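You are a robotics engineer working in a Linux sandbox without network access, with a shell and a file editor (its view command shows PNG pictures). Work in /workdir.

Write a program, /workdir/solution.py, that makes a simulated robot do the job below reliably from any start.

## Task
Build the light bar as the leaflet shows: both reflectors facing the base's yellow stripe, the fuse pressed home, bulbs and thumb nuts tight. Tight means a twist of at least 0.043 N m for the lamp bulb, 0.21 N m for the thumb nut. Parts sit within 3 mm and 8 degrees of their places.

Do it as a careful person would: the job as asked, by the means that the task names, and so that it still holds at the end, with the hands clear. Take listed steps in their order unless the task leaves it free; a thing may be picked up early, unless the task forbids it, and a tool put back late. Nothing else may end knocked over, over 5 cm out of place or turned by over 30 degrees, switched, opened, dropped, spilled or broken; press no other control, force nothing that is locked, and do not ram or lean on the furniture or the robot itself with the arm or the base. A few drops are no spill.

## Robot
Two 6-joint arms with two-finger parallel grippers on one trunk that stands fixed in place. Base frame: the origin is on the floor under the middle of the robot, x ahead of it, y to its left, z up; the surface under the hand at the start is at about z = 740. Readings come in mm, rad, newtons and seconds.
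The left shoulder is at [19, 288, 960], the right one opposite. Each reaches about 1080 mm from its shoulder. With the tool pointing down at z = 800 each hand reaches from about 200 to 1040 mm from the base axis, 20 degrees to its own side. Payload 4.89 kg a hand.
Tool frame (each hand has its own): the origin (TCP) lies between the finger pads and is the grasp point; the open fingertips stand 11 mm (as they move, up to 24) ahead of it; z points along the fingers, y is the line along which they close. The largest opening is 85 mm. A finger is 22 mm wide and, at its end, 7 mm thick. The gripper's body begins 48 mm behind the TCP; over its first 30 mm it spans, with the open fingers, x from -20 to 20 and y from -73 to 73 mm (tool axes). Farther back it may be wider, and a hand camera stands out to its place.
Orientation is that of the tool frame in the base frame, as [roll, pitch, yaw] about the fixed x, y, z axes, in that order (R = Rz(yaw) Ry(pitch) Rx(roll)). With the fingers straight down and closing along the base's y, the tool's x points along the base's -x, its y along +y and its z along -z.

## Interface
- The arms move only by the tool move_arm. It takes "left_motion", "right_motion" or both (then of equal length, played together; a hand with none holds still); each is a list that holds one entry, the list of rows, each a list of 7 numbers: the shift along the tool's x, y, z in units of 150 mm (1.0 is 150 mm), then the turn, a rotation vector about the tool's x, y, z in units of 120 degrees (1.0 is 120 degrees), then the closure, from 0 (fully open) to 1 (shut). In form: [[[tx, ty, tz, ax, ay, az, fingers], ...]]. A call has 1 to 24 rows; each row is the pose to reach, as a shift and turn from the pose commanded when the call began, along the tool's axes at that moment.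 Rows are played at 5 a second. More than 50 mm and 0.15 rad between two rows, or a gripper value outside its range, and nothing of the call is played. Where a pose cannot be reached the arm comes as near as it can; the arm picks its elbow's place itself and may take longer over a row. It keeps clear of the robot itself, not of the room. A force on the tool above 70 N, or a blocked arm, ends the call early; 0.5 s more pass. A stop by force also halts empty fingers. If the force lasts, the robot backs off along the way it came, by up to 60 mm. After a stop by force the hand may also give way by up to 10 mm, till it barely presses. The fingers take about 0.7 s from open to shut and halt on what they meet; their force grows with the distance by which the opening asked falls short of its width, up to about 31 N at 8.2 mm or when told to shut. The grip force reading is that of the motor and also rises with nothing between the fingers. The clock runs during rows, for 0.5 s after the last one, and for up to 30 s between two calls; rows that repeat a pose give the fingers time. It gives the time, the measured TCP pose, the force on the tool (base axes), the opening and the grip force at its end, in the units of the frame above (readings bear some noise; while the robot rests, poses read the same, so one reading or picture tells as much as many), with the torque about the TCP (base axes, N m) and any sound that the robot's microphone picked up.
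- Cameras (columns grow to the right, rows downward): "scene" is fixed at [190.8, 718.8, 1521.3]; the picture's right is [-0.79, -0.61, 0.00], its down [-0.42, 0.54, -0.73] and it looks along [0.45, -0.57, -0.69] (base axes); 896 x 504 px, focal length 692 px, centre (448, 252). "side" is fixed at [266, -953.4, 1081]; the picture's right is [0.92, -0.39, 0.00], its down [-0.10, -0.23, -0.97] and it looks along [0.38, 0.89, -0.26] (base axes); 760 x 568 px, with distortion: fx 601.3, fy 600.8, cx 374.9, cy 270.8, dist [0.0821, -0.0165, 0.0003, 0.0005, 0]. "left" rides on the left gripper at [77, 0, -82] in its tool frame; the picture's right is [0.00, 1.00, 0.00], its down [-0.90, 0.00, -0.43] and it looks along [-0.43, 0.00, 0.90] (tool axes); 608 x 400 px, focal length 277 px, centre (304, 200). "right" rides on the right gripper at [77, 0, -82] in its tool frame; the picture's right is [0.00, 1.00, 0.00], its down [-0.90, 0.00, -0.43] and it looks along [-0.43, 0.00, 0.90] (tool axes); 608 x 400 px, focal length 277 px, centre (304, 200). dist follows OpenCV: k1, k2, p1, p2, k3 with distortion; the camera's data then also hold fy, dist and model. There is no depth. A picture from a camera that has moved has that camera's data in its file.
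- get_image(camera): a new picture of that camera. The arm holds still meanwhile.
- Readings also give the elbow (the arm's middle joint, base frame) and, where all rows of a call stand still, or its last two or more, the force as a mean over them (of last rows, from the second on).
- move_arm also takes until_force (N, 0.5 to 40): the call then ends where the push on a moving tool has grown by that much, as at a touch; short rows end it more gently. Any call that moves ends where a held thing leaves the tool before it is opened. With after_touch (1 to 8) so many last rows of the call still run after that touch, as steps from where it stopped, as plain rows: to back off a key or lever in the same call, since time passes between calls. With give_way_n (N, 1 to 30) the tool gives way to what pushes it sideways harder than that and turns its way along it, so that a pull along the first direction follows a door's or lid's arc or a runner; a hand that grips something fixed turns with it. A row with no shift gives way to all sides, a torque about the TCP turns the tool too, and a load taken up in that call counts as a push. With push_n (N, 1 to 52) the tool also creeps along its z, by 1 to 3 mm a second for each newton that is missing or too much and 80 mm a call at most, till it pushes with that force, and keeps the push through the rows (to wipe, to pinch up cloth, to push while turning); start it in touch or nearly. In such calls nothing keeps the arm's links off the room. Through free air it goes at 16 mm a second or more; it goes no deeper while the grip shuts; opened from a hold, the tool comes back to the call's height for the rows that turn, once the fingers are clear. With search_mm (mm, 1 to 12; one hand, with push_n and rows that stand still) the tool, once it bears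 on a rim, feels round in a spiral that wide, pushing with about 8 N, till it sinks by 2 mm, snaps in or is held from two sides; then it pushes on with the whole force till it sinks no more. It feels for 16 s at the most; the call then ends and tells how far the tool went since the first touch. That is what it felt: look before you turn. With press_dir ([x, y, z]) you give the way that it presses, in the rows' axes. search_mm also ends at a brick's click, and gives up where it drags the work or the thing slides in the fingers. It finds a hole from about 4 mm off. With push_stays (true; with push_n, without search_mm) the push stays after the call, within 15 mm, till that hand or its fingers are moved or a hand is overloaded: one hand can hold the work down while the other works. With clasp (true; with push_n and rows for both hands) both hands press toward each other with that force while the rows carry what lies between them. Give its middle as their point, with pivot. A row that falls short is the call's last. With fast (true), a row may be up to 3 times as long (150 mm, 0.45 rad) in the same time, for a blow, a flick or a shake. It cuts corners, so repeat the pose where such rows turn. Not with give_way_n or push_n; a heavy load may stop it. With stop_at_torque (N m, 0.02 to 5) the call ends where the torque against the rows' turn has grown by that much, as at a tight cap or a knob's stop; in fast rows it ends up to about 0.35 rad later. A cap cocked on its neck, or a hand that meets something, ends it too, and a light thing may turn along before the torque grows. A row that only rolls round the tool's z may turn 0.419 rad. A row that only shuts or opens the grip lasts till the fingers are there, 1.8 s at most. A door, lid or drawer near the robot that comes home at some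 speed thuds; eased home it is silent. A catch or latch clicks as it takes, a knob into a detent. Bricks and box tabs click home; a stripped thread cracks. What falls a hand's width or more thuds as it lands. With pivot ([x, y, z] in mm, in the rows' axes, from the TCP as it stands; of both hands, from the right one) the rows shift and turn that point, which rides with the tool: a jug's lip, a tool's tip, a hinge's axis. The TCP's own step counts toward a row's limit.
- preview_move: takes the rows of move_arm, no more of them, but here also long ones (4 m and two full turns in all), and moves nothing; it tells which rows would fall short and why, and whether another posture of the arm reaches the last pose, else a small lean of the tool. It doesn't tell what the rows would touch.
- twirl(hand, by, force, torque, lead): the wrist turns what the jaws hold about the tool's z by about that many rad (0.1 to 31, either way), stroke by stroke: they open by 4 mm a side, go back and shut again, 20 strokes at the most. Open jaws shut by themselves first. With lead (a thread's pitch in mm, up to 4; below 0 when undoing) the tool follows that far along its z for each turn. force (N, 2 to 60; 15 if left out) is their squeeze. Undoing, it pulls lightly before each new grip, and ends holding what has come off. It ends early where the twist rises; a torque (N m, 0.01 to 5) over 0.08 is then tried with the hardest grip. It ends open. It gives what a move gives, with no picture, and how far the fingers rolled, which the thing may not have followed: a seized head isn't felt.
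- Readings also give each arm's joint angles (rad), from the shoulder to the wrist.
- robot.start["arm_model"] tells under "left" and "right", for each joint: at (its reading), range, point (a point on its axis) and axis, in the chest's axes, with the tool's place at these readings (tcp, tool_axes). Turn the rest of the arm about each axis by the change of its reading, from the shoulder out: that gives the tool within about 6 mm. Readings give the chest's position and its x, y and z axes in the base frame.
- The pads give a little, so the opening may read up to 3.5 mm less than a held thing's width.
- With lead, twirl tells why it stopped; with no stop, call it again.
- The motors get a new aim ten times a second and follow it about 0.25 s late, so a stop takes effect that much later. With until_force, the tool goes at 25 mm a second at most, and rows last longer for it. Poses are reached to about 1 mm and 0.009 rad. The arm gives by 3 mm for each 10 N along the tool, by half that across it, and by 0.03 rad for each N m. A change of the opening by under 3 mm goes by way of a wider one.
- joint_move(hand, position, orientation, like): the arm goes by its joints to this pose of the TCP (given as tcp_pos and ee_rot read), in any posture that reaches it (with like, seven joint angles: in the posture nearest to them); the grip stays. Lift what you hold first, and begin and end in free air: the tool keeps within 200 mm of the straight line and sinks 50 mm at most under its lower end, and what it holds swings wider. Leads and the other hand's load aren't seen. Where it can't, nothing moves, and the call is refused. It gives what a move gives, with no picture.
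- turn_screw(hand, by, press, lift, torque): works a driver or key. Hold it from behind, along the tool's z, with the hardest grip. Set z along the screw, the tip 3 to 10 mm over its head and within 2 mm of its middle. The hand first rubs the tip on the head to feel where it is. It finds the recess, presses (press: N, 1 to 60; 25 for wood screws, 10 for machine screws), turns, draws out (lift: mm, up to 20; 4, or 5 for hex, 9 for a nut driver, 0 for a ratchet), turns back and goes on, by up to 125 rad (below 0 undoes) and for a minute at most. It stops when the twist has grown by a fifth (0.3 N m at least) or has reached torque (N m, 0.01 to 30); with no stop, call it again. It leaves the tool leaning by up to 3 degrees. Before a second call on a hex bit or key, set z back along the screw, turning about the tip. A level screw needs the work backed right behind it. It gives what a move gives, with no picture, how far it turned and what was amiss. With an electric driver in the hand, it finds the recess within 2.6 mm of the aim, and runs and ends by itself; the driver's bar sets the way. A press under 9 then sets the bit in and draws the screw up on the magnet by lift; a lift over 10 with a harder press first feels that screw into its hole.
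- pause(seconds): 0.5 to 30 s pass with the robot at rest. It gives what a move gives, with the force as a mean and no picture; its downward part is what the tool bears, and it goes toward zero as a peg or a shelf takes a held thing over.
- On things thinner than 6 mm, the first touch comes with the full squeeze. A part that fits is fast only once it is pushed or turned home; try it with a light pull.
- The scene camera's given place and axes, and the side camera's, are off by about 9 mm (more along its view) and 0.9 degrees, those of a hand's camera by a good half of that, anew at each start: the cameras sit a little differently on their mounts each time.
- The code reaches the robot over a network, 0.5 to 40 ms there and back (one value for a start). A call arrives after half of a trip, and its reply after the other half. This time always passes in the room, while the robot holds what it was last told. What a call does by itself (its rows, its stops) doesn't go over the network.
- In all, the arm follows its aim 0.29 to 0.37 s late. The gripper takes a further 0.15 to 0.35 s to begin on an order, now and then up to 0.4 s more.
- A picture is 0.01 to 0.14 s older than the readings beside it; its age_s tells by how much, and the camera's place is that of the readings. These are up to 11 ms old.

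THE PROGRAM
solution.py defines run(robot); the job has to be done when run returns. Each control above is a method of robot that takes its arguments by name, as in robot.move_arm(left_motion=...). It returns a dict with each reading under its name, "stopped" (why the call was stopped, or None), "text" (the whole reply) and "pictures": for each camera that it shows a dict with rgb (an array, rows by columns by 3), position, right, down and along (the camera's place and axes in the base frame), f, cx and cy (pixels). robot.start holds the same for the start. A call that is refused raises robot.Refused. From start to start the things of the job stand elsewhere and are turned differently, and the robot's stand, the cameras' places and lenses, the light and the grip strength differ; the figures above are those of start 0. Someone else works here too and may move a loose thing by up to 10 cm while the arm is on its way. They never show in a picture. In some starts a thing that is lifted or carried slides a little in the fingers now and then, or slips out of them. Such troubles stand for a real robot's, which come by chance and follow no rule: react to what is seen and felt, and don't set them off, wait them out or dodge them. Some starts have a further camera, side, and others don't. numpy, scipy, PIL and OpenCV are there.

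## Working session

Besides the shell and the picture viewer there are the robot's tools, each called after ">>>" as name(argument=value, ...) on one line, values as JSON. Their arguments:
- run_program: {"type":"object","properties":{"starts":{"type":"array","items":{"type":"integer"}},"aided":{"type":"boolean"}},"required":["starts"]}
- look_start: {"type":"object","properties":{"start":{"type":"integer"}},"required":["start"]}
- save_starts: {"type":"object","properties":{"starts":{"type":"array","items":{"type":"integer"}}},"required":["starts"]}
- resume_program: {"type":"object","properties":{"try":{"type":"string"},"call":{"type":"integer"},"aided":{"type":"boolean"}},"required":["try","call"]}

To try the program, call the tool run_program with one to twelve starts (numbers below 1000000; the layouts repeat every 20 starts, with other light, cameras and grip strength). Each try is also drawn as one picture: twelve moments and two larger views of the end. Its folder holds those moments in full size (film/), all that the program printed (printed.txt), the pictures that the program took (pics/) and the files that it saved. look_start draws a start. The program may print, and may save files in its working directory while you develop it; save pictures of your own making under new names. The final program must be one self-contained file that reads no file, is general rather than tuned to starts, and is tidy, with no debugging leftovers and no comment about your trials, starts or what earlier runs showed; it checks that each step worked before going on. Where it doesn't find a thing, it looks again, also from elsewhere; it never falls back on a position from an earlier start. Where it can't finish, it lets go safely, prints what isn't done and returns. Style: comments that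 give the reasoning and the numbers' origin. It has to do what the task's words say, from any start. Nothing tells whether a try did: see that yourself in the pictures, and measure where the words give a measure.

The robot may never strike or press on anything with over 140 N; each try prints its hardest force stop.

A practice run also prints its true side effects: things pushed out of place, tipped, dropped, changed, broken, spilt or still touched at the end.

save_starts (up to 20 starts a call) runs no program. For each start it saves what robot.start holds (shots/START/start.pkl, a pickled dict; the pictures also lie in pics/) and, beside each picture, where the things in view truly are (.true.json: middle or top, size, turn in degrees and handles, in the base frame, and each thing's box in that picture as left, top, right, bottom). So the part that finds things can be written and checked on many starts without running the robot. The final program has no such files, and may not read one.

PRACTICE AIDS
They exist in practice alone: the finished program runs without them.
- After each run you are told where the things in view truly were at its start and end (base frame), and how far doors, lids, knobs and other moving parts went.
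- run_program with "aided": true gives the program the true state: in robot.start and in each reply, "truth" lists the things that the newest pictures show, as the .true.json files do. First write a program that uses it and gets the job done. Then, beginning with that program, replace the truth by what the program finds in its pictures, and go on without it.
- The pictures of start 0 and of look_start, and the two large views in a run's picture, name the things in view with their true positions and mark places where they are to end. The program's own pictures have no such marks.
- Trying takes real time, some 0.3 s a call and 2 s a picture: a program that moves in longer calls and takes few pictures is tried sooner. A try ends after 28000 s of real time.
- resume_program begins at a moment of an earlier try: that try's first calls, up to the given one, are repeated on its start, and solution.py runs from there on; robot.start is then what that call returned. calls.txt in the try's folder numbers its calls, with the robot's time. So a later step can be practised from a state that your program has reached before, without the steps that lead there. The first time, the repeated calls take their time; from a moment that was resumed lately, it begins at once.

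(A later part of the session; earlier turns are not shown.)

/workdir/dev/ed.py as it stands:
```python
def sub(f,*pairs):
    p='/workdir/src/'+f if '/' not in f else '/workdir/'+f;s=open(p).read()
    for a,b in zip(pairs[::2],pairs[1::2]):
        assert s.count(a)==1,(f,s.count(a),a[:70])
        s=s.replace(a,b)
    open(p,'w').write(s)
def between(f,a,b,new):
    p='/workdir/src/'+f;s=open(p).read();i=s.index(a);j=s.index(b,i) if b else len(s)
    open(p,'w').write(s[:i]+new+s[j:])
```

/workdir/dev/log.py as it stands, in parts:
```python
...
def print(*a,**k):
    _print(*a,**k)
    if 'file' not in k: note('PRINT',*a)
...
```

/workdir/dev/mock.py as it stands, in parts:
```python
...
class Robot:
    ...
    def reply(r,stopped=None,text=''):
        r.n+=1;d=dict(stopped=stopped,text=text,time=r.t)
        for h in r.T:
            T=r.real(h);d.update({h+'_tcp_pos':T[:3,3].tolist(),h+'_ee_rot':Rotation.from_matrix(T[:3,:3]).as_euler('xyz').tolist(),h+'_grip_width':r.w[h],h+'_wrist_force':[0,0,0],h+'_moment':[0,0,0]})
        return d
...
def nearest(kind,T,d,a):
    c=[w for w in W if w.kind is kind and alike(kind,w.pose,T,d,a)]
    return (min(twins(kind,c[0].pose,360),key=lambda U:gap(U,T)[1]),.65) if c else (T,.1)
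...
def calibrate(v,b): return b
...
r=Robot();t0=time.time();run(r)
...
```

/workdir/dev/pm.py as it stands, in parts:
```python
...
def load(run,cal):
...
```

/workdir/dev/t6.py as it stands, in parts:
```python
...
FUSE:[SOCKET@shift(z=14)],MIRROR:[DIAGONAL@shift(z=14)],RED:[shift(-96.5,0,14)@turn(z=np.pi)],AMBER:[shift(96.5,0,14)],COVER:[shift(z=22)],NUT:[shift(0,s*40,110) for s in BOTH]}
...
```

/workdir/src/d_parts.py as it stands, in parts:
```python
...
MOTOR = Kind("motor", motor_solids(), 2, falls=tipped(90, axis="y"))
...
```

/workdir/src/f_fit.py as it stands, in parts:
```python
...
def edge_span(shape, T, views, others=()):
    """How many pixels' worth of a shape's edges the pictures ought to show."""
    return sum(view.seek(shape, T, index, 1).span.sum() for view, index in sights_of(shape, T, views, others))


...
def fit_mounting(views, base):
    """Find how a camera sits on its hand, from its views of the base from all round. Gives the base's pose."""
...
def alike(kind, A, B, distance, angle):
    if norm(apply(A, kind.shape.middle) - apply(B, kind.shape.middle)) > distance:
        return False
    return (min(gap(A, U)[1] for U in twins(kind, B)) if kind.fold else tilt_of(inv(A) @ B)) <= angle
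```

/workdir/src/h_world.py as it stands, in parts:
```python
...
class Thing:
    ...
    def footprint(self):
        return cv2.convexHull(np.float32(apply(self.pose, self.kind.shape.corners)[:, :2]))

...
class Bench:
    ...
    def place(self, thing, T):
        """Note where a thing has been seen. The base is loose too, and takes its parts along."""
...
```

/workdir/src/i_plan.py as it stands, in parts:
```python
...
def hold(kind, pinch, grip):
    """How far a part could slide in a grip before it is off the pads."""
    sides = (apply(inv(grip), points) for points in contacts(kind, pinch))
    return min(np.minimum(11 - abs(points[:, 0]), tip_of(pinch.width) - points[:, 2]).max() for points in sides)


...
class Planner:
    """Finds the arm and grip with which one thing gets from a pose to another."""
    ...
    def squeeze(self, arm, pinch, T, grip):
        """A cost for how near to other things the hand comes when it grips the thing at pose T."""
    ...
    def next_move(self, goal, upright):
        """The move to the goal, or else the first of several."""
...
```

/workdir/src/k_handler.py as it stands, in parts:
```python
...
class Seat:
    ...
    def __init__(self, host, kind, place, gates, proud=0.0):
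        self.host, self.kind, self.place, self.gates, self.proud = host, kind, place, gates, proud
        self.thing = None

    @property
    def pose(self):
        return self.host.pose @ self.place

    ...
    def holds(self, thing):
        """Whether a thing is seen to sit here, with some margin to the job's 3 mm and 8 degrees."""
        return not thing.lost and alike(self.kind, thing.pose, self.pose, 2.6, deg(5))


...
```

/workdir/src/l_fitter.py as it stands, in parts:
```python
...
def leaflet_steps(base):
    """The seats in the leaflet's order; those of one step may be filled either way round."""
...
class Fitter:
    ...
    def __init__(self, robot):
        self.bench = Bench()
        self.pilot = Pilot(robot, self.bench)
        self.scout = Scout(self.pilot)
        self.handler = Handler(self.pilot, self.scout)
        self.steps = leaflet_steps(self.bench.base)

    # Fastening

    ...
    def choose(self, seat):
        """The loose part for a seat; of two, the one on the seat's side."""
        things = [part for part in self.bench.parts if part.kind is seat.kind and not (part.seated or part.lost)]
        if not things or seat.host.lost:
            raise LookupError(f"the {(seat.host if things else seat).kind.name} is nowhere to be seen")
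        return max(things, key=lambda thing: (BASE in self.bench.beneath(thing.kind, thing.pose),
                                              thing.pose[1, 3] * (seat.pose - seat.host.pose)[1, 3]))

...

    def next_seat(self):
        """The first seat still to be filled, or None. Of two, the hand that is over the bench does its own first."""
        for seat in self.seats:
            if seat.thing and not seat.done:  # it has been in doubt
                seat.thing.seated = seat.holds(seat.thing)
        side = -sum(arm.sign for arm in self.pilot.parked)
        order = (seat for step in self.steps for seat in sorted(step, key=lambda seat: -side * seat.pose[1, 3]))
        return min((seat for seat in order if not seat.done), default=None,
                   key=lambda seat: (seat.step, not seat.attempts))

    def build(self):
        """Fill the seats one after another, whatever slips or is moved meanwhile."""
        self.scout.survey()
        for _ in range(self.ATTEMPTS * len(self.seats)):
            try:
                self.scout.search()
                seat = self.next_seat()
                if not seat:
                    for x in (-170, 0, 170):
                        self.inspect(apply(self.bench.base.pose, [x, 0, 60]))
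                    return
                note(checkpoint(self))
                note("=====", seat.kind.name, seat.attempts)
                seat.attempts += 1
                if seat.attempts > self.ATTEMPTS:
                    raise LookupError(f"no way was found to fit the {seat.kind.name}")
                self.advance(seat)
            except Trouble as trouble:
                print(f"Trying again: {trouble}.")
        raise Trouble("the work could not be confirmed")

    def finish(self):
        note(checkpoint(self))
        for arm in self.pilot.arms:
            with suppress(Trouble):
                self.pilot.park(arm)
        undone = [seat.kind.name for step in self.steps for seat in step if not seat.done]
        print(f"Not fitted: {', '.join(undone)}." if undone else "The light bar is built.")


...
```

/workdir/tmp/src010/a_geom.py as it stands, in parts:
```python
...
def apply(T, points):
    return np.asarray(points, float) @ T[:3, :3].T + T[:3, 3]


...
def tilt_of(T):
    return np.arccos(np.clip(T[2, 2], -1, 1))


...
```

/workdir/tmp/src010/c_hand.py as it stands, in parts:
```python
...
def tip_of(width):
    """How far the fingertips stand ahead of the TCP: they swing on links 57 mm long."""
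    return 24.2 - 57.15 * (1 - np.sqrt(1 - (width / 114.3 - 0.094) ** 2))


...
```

```bash
cd /workdir/dev; for f in build.py log.py common.py ed.py mock.py x1.py t6.py d2.py; do echo "#### $f"; cat $f; done
```

```text
#### build.py
# build.py            -> dev build with logging
# build.py RUN CALL   -> dev build that resumes from a checkpoint
# build.py final      -> the finished program
import glob,sys,re
s=''.join(open(f).read() for f in sorted(glob.glob('/workdir/src/[a-z]_*.py')))
a=[x for x in sys.argv[1:] if not x.endswith('.py')]
if a==['final']: s=re.sub(r'^ *note\(.*\n','',s,flags=re.M)
else:
    s+='\n\nRESUME='+repr(f'/workdir/runs/{a[0]}/ck{a[1]}.pkl' if a else None)+'\n'+open('/workdir/dev/log.py').read()
    for f in sys.argv[1:]:
        if f.endswith('.py'): s+='\n\n'+open('/workdir/dev/'+f).read()
open('/workdir/solution.py','w').write(s.rstrip()+'\n');compile(s,'solution.py','exec');print(s.count('\n'),'lines')
#### log.py
import pickle,time,re,traceback,resource,os
np.set_printoptions(suppress=True,precision=2,linewidth=170);cv2.setNumThreads(1)
class Logged:
    def __init__(s,r): s.r=r;s.start=r.start;s.Refused=r.Refused;s.n=0;s.f=open('log.txt','w');s.seen=set();s.keys=set(r.start);s.truth(r.start)
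    def truth(s,r):
        t=r.get('truth') or []
        if isinstance(t,dict): t=t.get('things') or [x for v in t.values() for x in (v.get('things',[]) if isinstance(v,dict) else v)]
        for x in t:
            try: k=(x['name'],tuple(x['centre']),x.get('yaw'),x.get('tilt'),tuple(x.get('foot_top_z',())))
            except Exception: k=(str(x)[:200],)
            if k not in s.seen: s.seen.add(k);print('#T',*k,file=s.f,flush=True)
    def __getattr__(s,name):
        def f(**k):
            s.n+=1
            r=getattr(s.r,name)(**k)
            h=k.get('hand') or ('left' if 'left_motion' in k else 'right' if 'right_motion' in k else None)
            o={a:b for a,b in k.items() if 'motion' not in a and a!='press_dir'}
            extra=[l for l in r['text'].split('\n') if l.strip() and not re.match(r'(time|left_|right_|chest|truth|stopped|left joints|right joints)',l)]
            new={a:b for a,b in r.items() if a not in s.keys and not re.match('left_|right_|truth|left joints|right joints',a)}
            if h:
                n=len(k[h+'_motion'][0]) if h+'_motion' in k else ''
                print(s.n,name,h,n,o or '',f"t={r['time']}",r[h+'_tcp_pos'],r[h+'_ee_rot'],'F',r[h+'_wrist_force'],'M',r[h+'_moment'],'w',r[h+'_grip_width'],r[h+'_grasp_force'],r['stopped'] or '',' | '.join(extra)[:400],str(new)[:300] if new else '',file=s.f,flush=True)
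            else: print(s.n,name,o,str(new)[:300] if new else '',file=s.f,flush=True)
            try: s.truth(r)
            except Exception as e: print('#T?',e,file=s.f)
            return r
        return f
_LOG=None;_VIEWS=[]
def note(*a):
    if len(a)!=1 or a[0] is not None: print('##',*a,file=_LOG.f,flush=True)
def checkpoint(F):
    b=F.bench
    pickle.dump(dict(things=[{k:v for k,v in vars(t).items() if k!='kind'} for t in b.things],outline=b.outline,seats=[b.things.index(s.thing) if s.thing else None for st in F.steps for s in st],arms=[dict(m=vars(a.mounting),bias=a.bias,closure=a.closure,parked=a in F.pilot.parked) for a in F.pilot.arms]),open(f'ck{_LOG.n}.pkl','wb'))
    note('checkpoint',_LOG.n)
_look=Arm.look
def _logged_look(a):
    v=_look(a);b=_F.bench
    _VIEWS.append(dict(side=a.side,width=a.width,offset=a.mounting.offset,slack=a.mounting.slack,bench=a.mounting.bench,call=_LOG.n,load=b.things.index(a.load) if a.load else None,in_hand=a.in_hand,things=[(t.kind.name,t.pose,t.lost,t.seated) for t in b.things]))
    note('view',len(_VIEWS)-1);pickle.dump(_VIEWS,open('views.pkl','wb'));return v
Arm.look=_logged_look
_run=run;_init=Fitter.__init__
def _logged_init(F,robot):
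    global _F
    _init(F,robot);_F=F
    if RESUME:
        d=pickle.load(open(RESUME,'rb'));robot.n=int(re.findall(r'ck(\d+)',RESUME)[0]);F.bench.outline=d['outline'];F.scout.survey=lambda:None
        for t,x in zip(F.bench.things,d['things']): vars(t).update(x)
        for s,x in zip([s for st in F.steps for s in st],d['seats']): s.thing=x and F.bench.things[x]
        for a,x in zip(F.pilot.arms,d['arms']):
            vars(a.mounting).update(x['m']);a.bias=x['bias'];a.closure=x['closure'];a.aim=a.pose
            if x['parked']: F.pilot.parked.add(a)
Fitter.__init__=_logged_init
_print=print
def print(*a,**k):
    _print(*a,**k)
    if 'file' not in k: note('PRINT',*a)
class Overtime(BaseException): pass
_search=Scout.search
def _timed_search(S,*a):
    if time.time()-_T0>LIMIT: raise Overtime
    return _search(S,*a)
Scout.search=_timed_search;LIMIT=5400
def run(robot):
    global _LOG,_T0
    _LOG=Logged(robot);_T0=time.time()
    try: _run(_LOG)
    except Overtime: print('OVERTIME')
    print('real',round(time.time()-_T0),'cpu',round(time.process_time()),'MB',resource.getrusage(0).ru_maxrss//1000)
#### common.py
import glob,pickle,sys,os
SRC=os.path.join(os.path.dirname(os.path.abspath(__file__)),'..','src')
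for f in sorted(glob.glob(SRC+'/[a-z]_*.py')): exec(compile(open(f).read(),f,'exec'))
np.set_printoptions(suppress=True,precision=2,linewidth=170)
from crop import sheet
import json
def pic(f):
    d=json.load(open(f[:-4]+'.json'));d['rgb']=cv2.imread(f)[:,:,::-1];return d
def handpics(run):
    fs=[f for f in glob.glob(f'/workdir/runs/{run}/pics/*.png') if not os.path.basename(f).startswith('000_') and ('left' in f or 'right' in f)]
    return sorted(fs,key=lambda f:int(os.path.basename(f).split('_')[0]))
RUNS={0:'006_start0',1:'006_start1',**{s:f'007_start{s}' for s in(4,6,8,11,15,17,18)}}
def truth(s):
    d={}
    return max((json.load(open(f))['things'] for f in glob.glob(f'/workdir/shots/{s%20}/pics/*.true.json')),key=len)
def survey(s):
    L=pickle.load(open(f'/workdir/runs/{RUNS[s]}/log.pkl','rb'));M={h:Mounting() for h in('left','right')};V=[]
    for f,(h,tag,r) in zip(handpics(RUNS[s]),L):
        v=View(pic(f),M[h],85.);v.cam=h;v.tag=tag;v.last=r;V.append(v)
    return V,M
def detected(s):
    V,M=survey(s);o,found=pickle.load(open(f'/workdir/tmp/det{s}.pkl','rb'))
    for h in M: M[h].offset=o[h];M[h].slack=3
    for v in V: v.mask_hand()
    return V,M,found
def views_of(run,s):
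    L=pickle.load(open(f'/workdir/runs/{run}/log.pkl','rb'));o,found=pickle.load(open(f'/workdir/tmp/det{s}.pkl','rb'));M={h:Mounting() for h in o};V=[]
    for h in M: M[h].offset=o[h];M[h].slack=3
    for f,(h,tag,w) in zip(handpics(run),L):
        v=View(pic(f),M[h],w);v.cam=h;v.tag=tag;V.append(v)
    return V,M,found
KINDS={k.name:k for k in PARTS+(BASE,LEAFLET,HOLDER)}
def peek(*a): pass
def note(*a): print('   ',*a)
KI={0:BASE,1:BUSH,2:GEAR,3:MOTOR,4:REFLECTOR,5:RED,6:BUSH,7:GEAR,8:MOTOR,9:REFLECTOR,10:AMBER,11:MIRROR,12:COVER,13:BULB,14:NUT,15:BULB}
def true_poses(s): return [(KI[i],shift(*t['centre'][:2],740)@turn(z=deg(t['yaw']))@shift(y=-2*(i in(4,9)))) for i,t in enumerate(truth(s))]
def run_views(run,idx=None):
    L=pickle.load(open(f'/workdir/runs/{run}/views.pkl','rb'));fs=handpics(run)[-len(L):];V={}
    for i in (range(len(L)) if idx is None else idx):
        l=L[i];m=Mounting();m.offset=l['offset'];m.slack=l['slack'];m.bench=l['bench'];v=View(pic(fs[i]),m,l['width']);v.log=l;v.i=i
        v.things=[(KINDS[n],v.tool@l['in_hand'] if j==l['load'] else T) for j,(n,T,lost,seated) in enumerate(l['things']) if not lost]
        v.load=(KINDS[l['things'][l['load']][0]],v.tool@l['in_hand']) if l['load'] else None
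        V[i]=v
    return V
def fitter_at(run,ck,s):
    import types
    F=Fitter(types.SimpleNamespace(start=pickle.load(open(f'/workdir/shots/{s%20}/start.pkl','rb'))))
    d=pickle.load(open(f'/workdir/runs/{run}/ck{ck}.pkl','rb'));F.bench.outline=d['outline']
    for t,x in zip(F.bench.things,d['things']): vars(t).update(x)
    return F
#### ed.py
def sub(f,*pairs):
    p='/workdir/src/'+f if '/' not in f else '/workdir/'+f;s=open(p).read()
    for a,b in zip(pairs[::2],pairs[1::2]):
        assert s.count(a)==1,(f,s.count(a),a[:70])
        s=s.replace(a,b)
    open(p,'w').write(s)
def between(f,a,b,new):
    p='/workdir/src/'+f;s=open(p).read();i=s.index(a);j=s.index(b,i) if b else len(s)
    open(p,'w').write(s[:i]+new+s[j:])
#### mock.py
# kinematic stand-in for the robot, with perfect vision: tests the logic only.  mock.py START SEED CHANCE
exec(open('/workdir/dev/common.py').read())
import types,time
s,seed,chance=int(sys.argv[1]),int(sys.argv[2]),float(sys.argv[3]);R=np.random.default_rng(seed)
QUIET='v' not in sys.argv
def note(*a):
    if a[0] is not None and (not QUIET or a[0] in('move',)): print('   ',*a)
def checkpoint(*a):pass
extra_look=finger_press=peek=checkpoint
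o,found=pickle.load(open(f'/workdir/tmp/det{s}.pkl','rb'))
W=[types.SimpleNamespace(kind=KINDS[n],pose=T,fast=False) for n,T in found];B=next(w for w in W if w.kind is BASE);HO=next(w for w in W if w.kind is HOLDER)
SEATS=[x for st in leaflet_steps(B) for x in st]+[Seat(HO,k,p,[10]) for k in STANDS for p in STANDS[k]]
def seat_of(w): return next((x for x in SEATS if x.kind is w.kind and alike(w.kind,at_height(w.pose,x.pose[2,3]),x.pose,1.6,.08)),None)
def support(w):
    x=seat_of(w)
    if x: return w.pose[2,3]-x.pose[2,3]-(0 if w.fast else x.proud)
    p=apply(inv(B.pose),apply(w.pose,w.kind.shape.middle))
    return w.kind.bottom(w.pose)-BENCH-FLOOR*(abs(p[0])<177 and abs(p[1])<71)
def free_spot(w,r,base_ok=False):
    for _ in range(300):
        p=apply(w.pose,w.kind.shape.middle)[:2]+R.uniform(-r,r,2);r+=.3
        if 420<p[0]<900 and abs(p[1])<560 and all(cv2.pointPolygonTest(footprint(v.kind.shape,v.pose),p.tolist(),True)<-w.kind.shape.radius or (v is B and base_ok and cv2.pointPolygonTest(footprint(v.kind.shape,v.pose),p.tolist(),True)>w.kind.shape.radius+4) for v in W if v is not w): return p
    return p
class Robot:
    class Refused(Exception):pass
    def __init__(r):
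        r.start=pickle.load(open(f'/workdir/shots/{s}/start.pkl','rb'));r.t=0;r.n=0
        r.T={h:pose(Rotation.from_euler('xyz',r.start[h+'_ee_rot']).as_matrix(),r.start[h+'_tcp_pos']) for h in('left','right')};r.off={h:np.zeros(3) for h in r.T};r.w={h:85. for h in r.T};r.load={h:None for h in r.T}
    def real(r,h): return shift(*r.off[h])@r.T[h]
    def reply(r,stopped=None,text=''):
        r.n+=1;d=dict(stopped=stopped,text=text,time=r.t)
        for h in r.T:
            T=r.real(h);d.update({h+'_tcp_pos':T[:3,3].tolist(),h+'_ee_rot':Rotation.from_matrix(T[:3,:3]).as_euler('xyz').tolist(),h+'_grip_width':r.w[h],h+'_wrist_force':[0,0,0],h+'_moment':[0,0,0]})
        return d
    def pause(r,seconds): r.t+=seconds;return r.reply()
    def get_image(r,camera):
        C=r.real(camera)@MOUNT;d=r.reply()
        if R.random()<chance/8 and r.n>100:
            L=[w for w in W if w.kind in PARTS and abs(w.kind.bottom(w.pose)-BENCH)<1 and not any(l and l[0] is w for l in r.load.values())]
            if L: w=min(L,key=lambda w:gap(w.pose,C)[0]);p=free_spot(w,70);w.pose=shift(*p-apply(w.pose,w.kind.shape.middle)[:2])@w.pose;print('  * moved',w.kind.name)
        d['pictures']={camera:dict(rgb=np.full((400,608,3),(140,168,143),np.uint8),position=C[:3,3],right=C[:3,0],down=C[:3,1],along=C[:3,2],f=277,cx=304,cy=200)};return d
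    def carry(r,h):
        if r.load[h]: r.load[h][0].pose=r.real(h)@r.load[h][1]
    def drop(r,h,slip=False):
        w=r.load[h][0];r.load[h]=None;d=support(w)
        if d>12:
            p=free_spot(w,15,True);rest=w.kind.rests[R.integers(len(w.kind.rests))];w.pose=shift(*p,BENCH)@turn(z=R.uniform(0,7))@rest;print('  * fell',w.kind.name,round(d),'tilt',round(np.degrees(tilt_of(rest))),'' if slip else 'RELEASED IN AIR');d=support(w)
        w.pose=shift(z=-d)@w.pose
    def move_arm(r,**k):
        h='left' if 'left_motion' in k else 'right';rows=k[h+'_motion'][0];T0=r.T[h];prev=EYE;assert 1<=len(rows)<=24
        for row in rows:
            S=shift(*np.array(row[:3])*150)@turn(*np.array(row[3:6])*deg(120));d,a=gap(prev,S);prev=S
            assert d<=50 and a<=.15 and all(type(v) is float for v in row),(d,a,row)
        if gap(prev,EYE)[0]>.3: r.off[h]=R.normal(0,.45,3)
        r.t+=.5
        for row in rows:
            T=T0@shift(*np.array(row[:3])*150)@turn(*np.array(row[3:6])*deg(120));step=gap(T,r.T[h])[0];r.t+=max(.2,step/25*('until_force' in k))
            if 'push_n' in k:
                way=r.T[h][:3,:3]@k['press_dir'];d=.4*k['push_n'];w=r.load[h] and r.load[h][0]
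                if w and w.kind is FUSE and k['push_n']>=20 and seat_of(w): w.fast=True
                if w: d=min(d,support(w)) if way[2]<0 else d*(not w.fast)
                T=shift(*way*d)@r.T[h]
            r.T[h]=T;r.carry(h)
            if r.load[h] and support(r.load[h][0])<-1.5 and step>2: r.T[h]=shift(z=-support(r.load[h][0]))@T;r.carry(h);return r.reply('force')
            if r.load[h] and step>10 and R.random()<chance/25 and support(r.load[h][0])>12: r.drop(h,True);r.w[h]=85*(1-row[6]);return r.reply('left the tool')
        want=85*(1-rows[-1][6])
        if r.load[h]:
            if want>r.w[h]: r.drop(h);r.w[h]=want
        else:
            if want<r.w[h]-1:
                c=[(norm(apply(inv(r.real(h))@T,p.point)-[0,0,tip_of(p.width)-4])+60*(1-abs((inv(r.real(h))@T@turn(z=p.yaw))[1,1])),w,p,T) for w in W if w.kind in PINCHES for p in PINCHES[w.kind] for T in twins(w.kind,w.pose,24) if want<p.width<r.w[h]]
                d,w,p,T=min(c,key=lambda x:x[0],default=(99,0,0,0))
                if d<13: G=inv(r.real(h))@w.pose;G[1,3]-=apply(inv(r.real(h))@T,p.point)[1];r.load[h]=w,G;want=p.width
            r.w[h]=want
        return r.reply()
    def twirl(r,hand,by,force,lead,torque=None):
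        w=r.load[hand][0];x=seat_of(w);assert x and support(w)<1;w.fast=True;r.drop(hand);r.w[hand]+=9;r.T[hand]=shift(z=-x.proud)@r.T[hand];r.t+=100
        return r.reply('the twist at the wrist rose to the torque asked for',f'fingers rolled: {x.proud/lead*6.28:.3f}\nstrokes: 7')
def nearest(kind,T,d,a):
    c=[w for w in W if w.kind is kind and alike(kind,w.pose,T,d,a)]
    return (min(twins(kind,c[0].pose,360),key=lambda U:gap(U,T)[1]),.65) if c else (T,.1)
def refine(kind,T,views,others=(),leeway=0.,loose=False): return nearest(kind,T,leeway+2.5,.3) if views else (T,0.)
def refine_held(kind,T,view,others,point,*a): return *nearest(kind,T,8,.3),False
def fit(shape,T,*a,**k): return T
def edge_match(*a): return .6
def calibrate(v,b): return b
def best_views(shape,T,views,*a): return views
Scout.spot_base=lambda *a:B.pose
class Chart:
    def __init__(c,views,low,high,cell=2): c.views,c.low,c.high=views,low,high
    def outline(c): return np.float32(B.pose[:2,3]+[[-380,-750],[450,-750],[450,750],[-380,750]])
    def guesses(c,kind,rests,count,allowed,ground=0):
        return [w.pose for w in W if w.kind is kind and np.all(w.pose[:2,3]>c.low) and np.all(w.pose[:2,3]<c.high) and abs(kind.bottom(w.pose)-BENCH-ground)<7 and (kind is FUSE or any(abs(tilt_of(kind.rests[k])-tilt_of(w.pose))<.2 for k in rests)) and allowed(kind,w.pose)]
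r=Robot();t0=time.time();run(r)
print('calls',r.n,'sim',round(r.t),'cpu',round(time.time()-t0),'unseated',[w.kind.name for w in W if w.kind in PARTS and not(seat_of(w) and seat_of(w).host is B and abs(support(w))<1)])
#### x1.py
# experiments of batch 10
def peek(arm): arm.look()
def extra_look(H,arm,seat):
    if seat.kind is NUT:
        home=arm.aim;T=home@shift(-60)
        if arm.reaches(T):
            arm.move(T);v=arm.look();arm.move(home)
def finger_press(F,arm,fuse,seat):
    if fuse.kind is not FUSE: return
    arm.look()
    top=apply(seat.pose,[0,0,29+tip_of(0)])
    P=Planner(F.pilot,fuse);pinch=Pinch((0,0,0),0,0,0,0,0)
    tool=min((tool_pose(top,yaw_of(seat.pose)+yaw) for yaw in (0,np.pi,np.pi/2,-np.pi/2)),key=lambda T:strain(arm,T)+P.squeeze(arm,pinch,T,EYE))
    if strain(arm,tool)+P.squeeze(arm,pinch,tool,EYE)==np.inf: return
    arm.fingers(0);F.pilot.travel(arm,tool);arm.feel(shift(z=12)@tool)
    for force in (4,15,35,4):
        arm.push(13 if force==4 else 5,force);note("finger press",force,(arm.pose-tool)[:3,3],arm.force)
    F.scout.picture(arm,shift(z=45)@arm.aim)
_fill=Fitter.fill;_missing=Bench.missing;_GONE=[]
Bench.missing=lambda b:[t for t in _missing(b) if t not in _GONE]
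def _go_on(F,seat):
    try: _fill(F,seat)
    except Exception as e:
        print('GIVEN UP',repr(e),'' if isinstance(e,Trouble) or type(e) is LookupError else traceback.format_exc());_GONE.extend(t for t in F.bench.things if t.lost and t is not F.bench.base)
        for a in F.pilot.arms:
            if a.load: a.load.lost=True;_GONE.append(a.load);a.load=None;a.fingers(a.width+12)
Fitter.fill=_go_on;Fitter.ATTEMPTS=5
#### t6.py
from pm import *
import time,types
SE={BUSH:[shift(s*105,0,14) for s in BOTH],GEAR:[shift(s*105,0,24) for s in BOTH],MOTOR:[shift(s*71.5,24,19.5) for s in BOTH],BULB:[shift(s*105,0,37) for s in BOTH],REFLECTOR:[shift(s*105,0,34) for s in BOTH],
FUSE:[SOCKET@shift(z=14)],MIRROR:[DIAGONAL@shift(z=14)],RED:[shift(-96.5,0,14)@turn(z=np.pi)],AMBER:[shift(96.5,0,14)],COVER:[shift(z=22)],NUT:[shift(0,s*40,110) for s in BOTH]}
for s in map(int,sys.argv[1:]):
    o,found=pickle.load(open(f'/workdir/tmp/det{s}.pkl','rb'));b=Bench()
    for n,T in found: b.place(next(t for t in b.things if t.kind.name==n and t.lost),T)
    B=b.base.pose;b.outline=np.float32(B[:2,3]+[[-240,-650],[450,-650],[450,650],[-240,650]])
    P=Pilot(types.SimpleNamespace(start=pickle.load(open(f'/workdir/shots/{s}/start.pkl','rb'))),b)
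    print('== start',s)
    for k,seats in SE.items():
        for S,t in zip(sorted((B@S for S in seats),key=lambda T:T[1,3]),sorted((t for t in b.parts if t.kind is k),key=lambda t:t.pose[1,3])):
            for n in range(3):
                t0=time.time()
                try: m=Planner(P,t).next_move(t.pose,S,k in(BULB,NUT))
                except Trouble as e: print('   !!',e,t.pose[:3,3]);break
                fin=alike(k,m.goal,S,1,.1)
                if m.cost>.5 or not fin or n: print(f'  {k.name:10} {m.arm.side:5} c={m.cost:.2f} w={m.pinch.width} tilt {np.degrees(np.pi-tilt_of(m.start@m.grip)):.0f}/{np.degrees(np.pi-tilt_of(m.goal@m.grip)):.0f} roll {m.arm.roll(m.start@m.grip):.1f}/{m.arm.roll(m.goal@m.grip):.1f}',t.pose[:2,3].round(),'' if fin else f'-> {m.goal[:3,3].round()}',f'{time.time()-t0:.1f}s')
                t.pose=m.goal
                if fin: break
            t.pose=S
#### d2.py
from pm import *
import time,types
for s in map(int,sys.argv[1:]):
    t0=time.time();V,M,found=detected(s);b=Bench();b.place(b.base,dict(found)['base'])
    S=Scout(types.SimpleNamespace(bench=b));S.close_ups=lambda *a:[];m=b.base.pose[:2,3]
    ch=Chart(V,m-[400,800],m+[500,800],4);b.outline=ch.outline();print('== start',s)
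    S.identify([b.leaflet],ch);print(time.time()-t0)
    S.identify(sorted((t for t in b.things if t.lost),key=lambda t:-t.kind.shape.radius),Chart(V,b.outline.min(0),b.outline.max(0)))
    print('lost',[t.kind.name for t in b.things if t.lost],'wrong',[(k.name,U[:2,3]) for k,U in true_poses(s) if not any(t.kind is k and not t.lost and alike(k,t.pose,U,3,deg(4)) for t in b.things)],time.time()-t0)
    pickle.dump(({h:m.offset for h,m in M.items()},[(t.kind.name,t.pose) for t in b.things if not t.lost]),open(f'../tmp/det{s}.pkl','wb'))
import resource;print('RSS',resource.getrusage(0).ru_maxrss/1e3)
```

```bash
cd /workdir/dev; for f in sv.py st.py sl.py mv.py l1.py ex.py de.py h1.py; do echo "#### $f"; cat $f; done; ls ../runs | tail -30; du -sh ../runs; df -h /workdir | tail -1
```

```text
#### sv.py
# sv.py run cols zoom x0 x1 y0 y1 [o] idx... : views with optional overlay of what was believed
from common import *
run=sys.argv[1];cols=int(sys.argv[2]);z=float(sys.argv[3]);x0,x1,y0,y1=map(int,sys.argv[4:8]);ims=[]
for i,v in run_views(run,[int(a) for a in sys.argv[8:] if a!='o']).items():
    im=cv2.resize(v.rgb[y0:y1,x0:x1,::-1],None,fx=z,fy=z,interpolation=cv2.INTER_CUBIC if z>1 else cv2.INTER_AREA);cv2.putText(im,f"{i} c{v.log['call']}",(3,14),0,.5,(0,0,255),1)
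    if 'o' in sys.argv:
        O=[(k.shape,T) for k,T in v.things]
        for k,T in v.things:
            for p in (v.project(apply(T,k.shape.points[v.visible(k.shape,T,O)]))-[x0,y0]+.5)*z-.5: cv2.circle(im,tuple(int(round(q*4)) for q in p),2,(255,0,255),-1,cv2.LINE_AA,2)
    ims.append(im)
sheet(ims,cols,'/workdir/tmp/a.png')
#### st.py
import re,glob,sys,collections,numpy as np
np.set_printoptions(suppress=True,precision=2,linewidth=190)
R=collections.defaultdict(list);P=collections.defaultdict(list)
for f in sorted(glob.glob(f'/workdir/runs/{sys.argv[1]}_start*/log.txt')):
    for l in open(f):
        if l.startswith('## sight'): m=float(l.split()[-1])
        if l.startswith('## ====='): k=l[9:].rsplit(' ',1)[0]
        x=re.match(r'## SEATED (.*) (True|False) \[(.*)\] (\S+)',l)
        if x: R[x[1]].append([m,*map(float,x[3].split())])
        x=re.match(r'## pushed (\{.*\}) \[(.*?)\]',l)
        if x: P[k].append((('s' if len(x[1])>2 else '')+'%.1f'%float(x[2].split()[2])))
        if 'early touch' in l: P[k].append('EARLY'+f[-10:-8])
for k,a in R.items():
    a=np.array(a);print(k,len(a),'merit',np.sort(a[:,0])[[0,1,len(a)//2]],'max off',np.hypot(a[:,1],a[:,2]).max().round(1),' '.join(P[k]))
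#### sl.py
# true pose of held things against the believed one, at each picture
from common import *
NAME={'bush':'thrust bush','gear':'gear wheel','motor':'worm motor','reflector':'lamp reflector','red dome':'lens dome','amber dome':'lens dome','mirror':'diamond mirror','cover':'centre cover','bulb':'lamp bulb','thumb nut':'thumb nut'}
def held_truth(run):
    L=pickle.load(open(f'/workdir/runs/{run}/views.pkl','rb'));last={};out={}
    for l in open(f'/workdir/runs/{run}/log.txt'):
        m=re.match(r'#T (.*) \((.*?)\) (\S+) (\S+) \((.*?)\)',l)
        if m: last.setdefault(m[1],[]).append((np.array(eval(m[2])),float(m[3]),float(m[4]),eval(m[5])))
        if l.startswith('## view'):
            i=int(l.split()[2]);v=L[i]
            if v['load']:
                n,T,_,_=v['things'][v['load']]
                if n in NAME:
                    c=apply(T,KINDS[n].shape.middle)
                    near=[t for t in last[NAME[n]] if norm(t[0]-c)<12]
                    if near: out[i]=(n,T,c,near[-1])
    return L,out
if __name__=='__main__':
  for d in sorted(glob.glob(f'/workdir/runs/{sys.argv[1]}_start*')):
    L,o=held_truth(os.path.basename(d))
    for i,(n,T,c,t) in o.items():
        e=t[0]-c;tilt=np.degrees(tilt_of(T))
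        if norm(e)>1.9 or abs(t[2]-tilt)>1.9: print(d[-2:],i,n,e.round(1),'tilt',t[2],round(tilt,1))
#### mv.py
# things that moved on the bench without being held
import re,glob,sys,numpy as np
for d in sorted(glob.glob(f'/workdir/runs/{sys.argv[1]}_start*')):
    seen={};step='survey';last=''
    for l in open(d+'/log.txt'):
        if l.startswith('## ====='): step=l[8:].strip()
        if re.match(r'\d+ move',l): last=l[:70]
        m=re.match(r'#T (.*) \((.*?)\) (\S+) (\S+) \((.*?),',l)
        if m:
            n=m[1];p=np.array(eval(m[2]))
            if abs(float(m[5])-740)<1.1:
                L=seen.setdefault(n,[])
                if all(np.linalg.norm(p-q)>8 for q in L):
                    L.append(p)
                    if len(L)>(1 if n in('light bar base','diamond mirror','centre cover') else 2): print(d[-2:],step,n,p,'from',L[:-1],last.strip())
#### l1.py
from common import *
run=sys.argv[1]
V=run_views(run);views=[v for i,v in V.items() if 0<i<29]
F=fitter_at(run,int(sorted(glob.glob(f'/workdir/runs/{run}/ck*.pkl'),key=lambda f:int(f.split('/ck')[1][:-4]))[0].split('/ck')[1][:-4]),int(run.split('start')[1]))
d=pickle.load(open(glob.glob(f'/workdir/runs/{run}/ck*.pkl')[0],'rb'))
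for v in views:
    v.mounting.offset=d['arms'][v.log['side']=='right']['m']['offset'];v.mounting.slack=3;v.mask_hand()
b=F.bench
for t in b.things[1:]: t.lost=True
middle=b.base.pose[:2,3]
chart=Chart(views, middle - [400, 800], middle + [500, 800], 4)
G=chart.guesses(LEAFLET,[0],5,F.scout.vacant)
R=[F.scout.judge(LEAFLET,T,views,False) for T in G]
for T,(U,m) in zip(G,R): print(T[:2,3],np.degrees(yaw_of(T)),U[:2,3],np.degrees(yaw_of(U)),m,edge_match(LEAFLET.shape,U,views,b.bodies()),colour_match(LEAFLET.shape,U,views,b.bodies()))
T=max(R,key=lambda r:r[1])[0];ims=[]
for v in best_views(LEAFLET.shape,T,views,(),4):
    im=v.rgb[:,:,::-1].copy()
    for p in v.project(apply(T,LEAFLET.shape.points[v.visible(LEAFLET.shape,T)])): cv2.circle(im,tuple(int(q) for q in p),1,(255,0,255),-1)
    ims.append(im)
sheet(ims,2,'/workdir/tmp/a.png')
#### ex.py
from common import *
ims=[]
for d in sorted(glob.glob('/workdir/runs/010_start*')):
    L=pickle.load(open(d+'/views.pkl','rb'))
    print(d[-2:],[ (h,np.percentile([l['bench'][1] for l in L if l['side']==h],[0,50,100]).round().tolist()) for h in('left','right')],[ (int(cv2.imread(d+f'/pics/000_{h}.png').mean()),int(np.median(cv2.imread(d+f'/pics/000_{h}.png')))) for h in('left','right')])
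    for h in('left','right'):
        im=cv2.resize(cv2.imread(d+f'/pics/000_{h}.png'),None,fx=.35,fy=.35,interpolation=cv2.INTER_AREA);cv2.putText(im,d[-2:]+h,(3,14),0,.5,(0,0,255),1);ims.append(im)
sheet(ims,6,'/workdir/tmp/a.png')
#### de.py
from common import *
ims={0:[],1:[]}
for d in sorted(glob.glob('/workdir/runs/010_start*')):
    run=os.path.basename(d)
    if run[-2:]=='29': continue
    L=pickle.load(open(d+'/views.pkl','rb'));V=run_views(run,range(1,30))
    for v in V.values():
        v.mounting.offset=[l['offset'] for l in L[29:] if l['side']==v.log['side']][0]
    for j in (3,4):
        T=L[29]['things'][j][1];K=KINDS[L[29]['things'][j][0]]
        for e,U in enumerate((T,T@HALF)):
            g=np.mgrid[90:0:-1.5,-62:62:1.5];P=apply(U,np.stack([g[0]*0+76,g[1],g[0]],-1))
            for v in V.values():
                c=unit(v.camera[:3,3]-apply(U,[76,0,30]))@U[:3,0]
                if c>0.15 and v.shows(v.project(P)).mean()>.8 and v.i<29:
                    im=v.sample(v.project(P));h=np.median(v.hues(im[25:55,8:-8]).reshape(-1,3),0)
                    im=np.uint8(im[...,::-1]).copy();cv2.putText(im,f'{c:.2f} {h[0]:.2f}',(0,10),0,.35,(255,255,255),1);ims[e].append((j,c,im))
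A=[x[2] for x in sorted(ims[0],key=lambda x:x[:2])];B=[x[2] for x in sorted(ims[1],key=lambda x:x[:2])];print(len(A),len(B))
A+=[A[0]*0]*((-len(A))%15+15)
sheet(A+B,15,'/workdir/tmp/a.png')
#### h1.py
from common import *
import time
run=sys.argv[1];L=pickle.load(open(f'/workdir/runs/{run}/views.pkl','rb'))
idx=[i for i,l in enumerate(L) if l['load'] and not L[i-1]['load']]
for i,v in run_views(run,idx).items():
    k,T=v.load;O=[(kk.shape,U) for kk,U in v.things if not np.allclose(U,T)];t0=time.time()
    r=refine_held(k,T,v,O,PINCHES[k][0].point)
    r=refine_held(k,shift(z=4)@T,v,O,PINCHES[k][0].point);print(i,r[1:],round(time.time()-t0,1))
    if k is NUT:
        B=v.things[0][1];O=[(kk.shape,U) for kk,U in v.things[1:]];U=fit(STUDS,B,[v],(0.3, 0.3, 1e-3, 1e-5, 1e-5, 0.002), others=O);print((U-B)[:3,3],edge_match(STUDS,U,[v],O))
002_start15
003_start0
004_start0
005_start0
006_start0
006_start1
007_start11
007_start15
007_start17
007_start18
007_start3
007_start4
007_start6
007_start8
008_start0
009_start0
010_start20
010_start21
010_start22
010_start23
010_start24
010_start25
010_start26
010_start27
010_start28
010_start29
010_start30
010_start31
961M	../runs
/dev/vda        252G  2.8G   79G   4% /
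```

```bash
cd /workdir/dev; cat > /tmp/e.py <<'EOF'
from ed import *
sub('k_handler.py',"        self.thing = None\n","        self.thing, self.attempts = None, 0\n")
sub('l_fitter.py',"        self.steps = leaflet_steps(self.bench.base)\n","        self.steps = leaflet_steps(self.bench.base)\n        self.seats = [seat for step in self.steps for seat in step]\n",
"for step in self.steps for seat in step if not seat.done]","for seat in self.seats if not seat.done]")
between('l_fitter.py',"    def next_seat","    def build",'''    def next_seat(self):
        """The first seat still to be filled, or None. Of two, the hand that is over the bench does its own first."""
        for seat in self.seats:
            if seat.thing and not seat.done:  # it was in doubt, and has been looked for since
                seat.thing.seated = seat.holds(seat.thing)
        side = -sum(arm.sign for arm in self.pilot.parked)
        for step in self.steps:
            if empty := [seat for seat in step if not seat.done]:
                return max(empty, key=lambda seat: (seat.attempts, side * seat.pose[1, 3]))
        return None

''')
sub('dev/mock.py',"extra_look=finger_press=peek=checkpoint","after_screw=checkpoint\ndef footprint(shape,T): return cv2.convexHull(np.float32(apply(T,shape.corners)[:,:2]))\ndef edge_span(*a): return 0",
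"r.n+=1;d=dict(stopped=stopped,text=text,time=r.t)","r.n+=1;d=dict(stopped=stopped,text=text,time=r.t,heard='snap'*any(w.kind is FUSE and w.fast for w in W))",
"return r.reply('the twist at the wrist rose to the torque asked for',f'fingers rolled: {x.proud/lead*6.28:.3f}\\nstrokes: 7')","return {**r.reply('the twist at the wrist rose to the torque asked for'),'fingers rolled':x.proud/lead*6.28}",
"return *nearest(kind,T,8,.3),False","return nearest(kind,T,8,.3)","def calibrate(v,b)","def fit_mounting(v,b)")
sub('dev/t6.py',"next_move(t.pose,S,","next_move(S,","if m.cost>.5 or not fin or n:","if m.cost>1.5 or not fin or n or k in (FUSE,MOTOR):")
EOF
python /tmp/e.py 2>&1 || PYTHONPATH=. python /tmp/e.py; ls ../tmp/det*; python t6.py 0 4 8 17
```

```text
Traceback (most recent call last):
  File "/tmp/e.py", line 1, in <module>
    from ed import *
ModuleNotFoundError: No module named 'ed'
../tmp/det0.pkl
../tmp/det1.pkl
../tmp/det11.pkl
../tmp/det15.pkl
../tmp/det17.pkl
../tmp/det18.pkl
../tmp/det4.pkl
../tmp/det8.pkl
    None
    None
== start 0
  motor      right c=2.49 w=24 tilt 30/30 roll 2.4/-0.2 [ 484. -267.]  0.2s
  motor      left  c=2.42 w=24 tilt 30/30 roll 1.2/0.3 [504. 258.]  0.1s
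  fuse       left  c=5.72 w=29 tilt 41/50 roll 0.3/-2.8 [608.  85.]  0.1s
    None
    None
== start 4
  motor      right c=2.69 w=24 tilt 30/30 roll -1.6/2.8 [ 597. -360.]  0.1s
  motor      left  c=3.49 w=24 tilt 30/30 roll 2.7/0.2 [763. 238.]  0.2s
  fuse       right c=1.20 w=29 tilt 2/0 roll -1.9/-0.1 [ 809. -309.] -> [ 621. -240.  744.] 3.5s
  fuse       right c=5.25 w=29 tilt 50/40 roll -0.0/-0.5 [ 621. -240.]  0.1s
    None
    None
== start 8
  motor      right c=3.82 w=30 tilt 10/10 roll -0.8/1.2 [ 616. -235.]  0.4s
  motor      left  c=2.60 w=30 tilt 0/0 roll -0.5/1.7 [577. 368.]  0.1s
  fuse       left  c=5.22 w=29 tilt 48/40 roll 2.4/0.2 [687.  13.]  0.1s
  red dome   left  c=1.85 w=74 tilt 20/20 roll -0.2/0.1 [1034.  289.]  0.1s
    None
    None
== start 17
  motor      right c=3.39 w=24 tilt 30/30 roll 2.0/-0.3 [ 451. -392.]  0.1s
  motor      left  c=2.40 w=24 tilt 30/30 roll 1.6/0.2 [685. 483.]  0.1s
  fuse       left  c=1.28 w=9 tilt 1/0 roll -0.6/-1.2 [470. 135.]  0.3s
```

```bash
cd /workdir/dev; cat > t8.py <<'EOF'
from pm import *
import time,types
def note(*a):pass
for s in map(int,sys.argv[1:]):
    o,found=pickle.load(open(f'/workdir/tmp/det{s}.pkl','rb'));F=Fitter(types.SimpleNamespace(start=pickle.load(open(f'/workdir/shots/{s}/start.pkl','rb'))));b=F.bench
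    for n,T in found: b.place(next(t for t in b.things if t.kind.name==n and t.lost),T)
    B=b.base.pose;b.outline=np.float32(B[:2,3]+[[-240,-650],[450,-650],[450,650],[-240,650]])
    for seat in F.seats:
        t=F.choose(seat)
        if seat.kind is FUSE:
            for n in range(3):
                P=Planner(F.pilot,t);m=P.next_move(seat.pose,False)
                tip=apply(m.grip,[0,0,tip_of(m.pinch.width)])
                print(s,m.arm.side,round(m.cost,2),m.pinch.point,m.pinch.width,'tip',tip,'hold',round(hold(FUSE,m.pinch,m.grip),1),'tilts',[round(np.degrees(np.pi-tilt_of(T@m.grip))) for T in(m.start,m.goal)],'squeeze',[P.squeeze(m.arm,m.pinch,T,m.grip) for T in (m.start,m.goal)],'start tilt',np.degrees(tilt_of(m.start)).round())
                t.pose=m.goal
                if alike(FUSE,m.goal,seat.pose,1,.1):break
        t.pose=seat.pose;t.seated=True;seat.thing=t
EOF
python t8.py 0 1 4 8 11 15 17 18 | grep -v None
```

```text
0 left 5.72 (0, 0, 10) 29 tip [ 0.    4.06 13.41] hold 4.7 tilts [41, 50] squeeze [0.0, 0.3] start tilt 91.0
1 right 3.3 (0, 0, 21) 29 tip [-0.   -1.08 20.81] hold 6.1 tilts [10, 10] squeeze [1.2, 0.0] start tilt 90.0
1 right 5.21 (0, 0, 10) 29 tip [-0.   -5.4  16.43] hold 4.7 tilts [50, 40] squeeze [0.0, 0.0] start tilt 90.0
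4 right 1.2 (0, 0, 21) 29 tip [-0.  -2.7 21. ] hold 6.8 tilts [2, 0] squeeze [0.0, 0.0] start tilt 92.0
4 right 5.25 (0, 0, 10) 29 tip [-0.   -5.4  16.43] hold 4.7 tilts [50, 40] squeeze [0.0, 0.0] start tilt 90.0
8 left 5.22 (0, 0, 10) 29 tip [ 0.    5.14 16.13] hold 4.8 tilts [48, 40] squeeze [0.0, 0.0] start tilt 88.0
11 right 4.82 (0, 0, 10) 29 tip [ 0.    4.89 15.82] hold 5.2 tilts [46, 40] squeeze [0.0, 0.0] start tilt 86.0
15 left 5.27 (0, 0, 10) 29 tip [-0.   -5.46 16.51] hold 4.7 tilts [52, 40] squeeze [0.0, 0.0] start tilt 92.0
15 right 1.3 (0, 0, 21) 9 tip [ 0.  0. 15.] hold 11.0 tilts [0, 0] squeeze [1.2, 0.0] start tilt 0.0
17 left 1.28 (0, 0, 21) 9 tip [ 0.  0. 15.] hold 11.0 tilts [1, 0] squeeze [1.2, 0.0] start tilt 1.0
18 right 1.18 (0, 0, 21) 29 tip [-0.   -3.55 21.63] hold 8.1 tilts [6, 10] squeeze [0.3, 0.0] start tilt 106.0
18 right 5.23 (0, 0, 10) 29 tip [-0.   -5.4  16.43] hold 4.7 tilts [50, 40] squeeze [0.0, 0.0] start tilt 90.0
```

```bash
cd /workdir/dev; (time python mock.py 0 1 0) 2>&1 | tail -32; (time python mock.py 4 2 0.6) 2>&1 | tail -70
```

```text
    move right 0.23 32.6 0.0 0.0 [ 717.08 -160.22  754.14]
    move right 0.3 32.6 0.0 0.0 [722.02  49.72 753.91]
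    move right 0.33 56 0.0 0.0 [ 717.08 -160.21  764.14]
    move left 0.53 56 0.0 0.0 [722.02  49.73 763.91]
    move left 2.68 24 20.0 20.0 [745.23  15.67 759.44]
    move right 2.49 24 30.0 30.0 [ 741.86 -127.29  759.59]
    move left 0.2 19 0.0 0.0 [ 717.08 -160.19  777.14]
    move left 0.0 19 0.0 0.0 [722.03  49.75 776.91]
    move left 0.09 52 0.0 0.0 [722.03  49.74 773.91]
    move right 0.01 52 0.0 0.0 [ 717.08 -160.2   774.14]
    move left 5.72 29 41.0 50.0 [678.74  -4.27 753.98]
    move left 0.39 26 0.0 0.0 [719.55 -55.25 754.02]
    move left 0.09 12 0.0 0.0 [721.82  41.22 753.92]
    move right 0.11 12 0.0 0.0 [ 717.28 -151.72  754.13]
    move right 0.05 10 0.0 0.0 [719.55 -55.24 762.52]
    move right 0.03 27.5 0.0 0.0 [759.56 -56.09 851.01]
    move right 0.03 27.5 0.0 0.0 [679.59 -54.2  851.03]
The light bar is built.
calls 598 sim 1198 cpu 15 unseated []

real	0m15.544s
user	0m28.064s
sys	0m0.193s
  * fell bulb 22 tilt 0 
Trying again: the bulb has slipped out of the fingers.
    move left 0.0 19 0.0 0.0 [809.06  79.01 776.97]
    move right 0.16 19 0.0 0.0 [ 792.07 -130.3   777.03]
  * moved thumb nut
    move right 0.21 52 0.0 0.0 [ 792.07 -130.3   774.03]
  * fell reflector 90 tilt 90 
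Trying again: the reflector has slipped out of the fingers.
  * moved reflector
    move right 4.44 4.5 50.0 40.0 [ 633.48 -391.52  740.  ]
  * fell reflector 31 tilt 90 
Trying again: the reflector has slipped out of the fingers.
Trying again: the reflector lies where neither hand can take it.
Trying again: the reflector lies where neither hand can take it.
  * moved reflector
    move right 4.42 4.5 40.0 50.0 [ 483.48 -136.52  740.  ]
  * fell reflector 24 tilt 90 
Trying again: the reflector has slipped out of the fingers.
    move right 4.39 4.5 50.0 40.0 [ 633.48 -391.52  740.  ]
    move right 0.03 52 0.0 0.0 [ 792.07 -130.3   774.03]
  * moved thumb nut
    move left 0.01 52 0.0 0.0 [809.06  79.01 773.97]
  * fell reflector 109 tilt 90 
Trying again: the reflector has slipped out of the fingers.
    move left 3.15 52 40.0 50.0 [809.06  79.01 773.97]
    move right 1.17 29 2.0 0.0 [530.   29.3 744.5]
  * fell fuse 35 tilt 90 
Trying again: the fuse has slipped out of the fingers.
  * moved fuse
Trying again: the fuse lies where neither hand can take it.
Trying again: the fuse lies where neither hand can take it.
Trying again: the fuse lies where neither hand can take it.
Trying again: the fuse lies where neither hand can take it.
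  * moved fuse
    move right 2.41 9 40.0 50.0 [620.3   11.47 745.  ]
    move left 0.09 9 0.0 0.0 [762.73  27.58 754.01]
    move left 0.34 26 0.0 0.0 [800.55 -25.65 754.  ]
  * moved thumb nut
    move left 0.06 12 0.0 0.0 [808.36  70.53 753.97]
  * moved amber dome
Trying again: the amber dome is not where it was.
    move right 0.12 12 0.0 0.0 [ 792.74 -121.83  754.03]
  * fell amber dome 26 tilt 0 
Trying again: the amber dome has slipped out of the fingers.
    move right 0.0 12 0.0 0.0 [ 545.3 -390.   740. ]
  * fell amber dome 34 tilt 0 
Trying again: the amber dome has slipped out of the fingers.
  * moved amber dome
    move right 0.14 12 0.0 0.0 [ 792.74 -121.83  754.03]
  * fell amber dome 13 tilt 0 
Trying again: the amber dome has slipped out of the fingers.
    move right 0.11 12 0.0 0.0 [ 792.74 -121.83  754.03]
    move right 0.09 10 0.0 0.0 [800.56 -25.65 762.5 ]
  * fell cover 92 tilt 90 
Trying again: the cover has slipped out of the fingers.
Trying again: the cover lies where neither hand can take it.
Trying again: the cover lies where neither hand can take it.
Trying again: the cover lies where neither hand can take it.
Trying again: the cover lies where neither hand can take it.
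Trying again: the cover lies where neither hand can take it.
  * moved thumb nut
Trying again: the cover lies where neither hand can take it.
Trying again: the cover lies where neither hand can take it.
Stopping: no way was found to fit the cover.
Not fitted: cover, thumb nut, thumb nut.
calls 1324 sim 2126 cpu 116 unseated ['cover', 'thumb nut', 'thumb nut']

real	1m56.728s
user	2m29.254s
sys	0m0.280s
```

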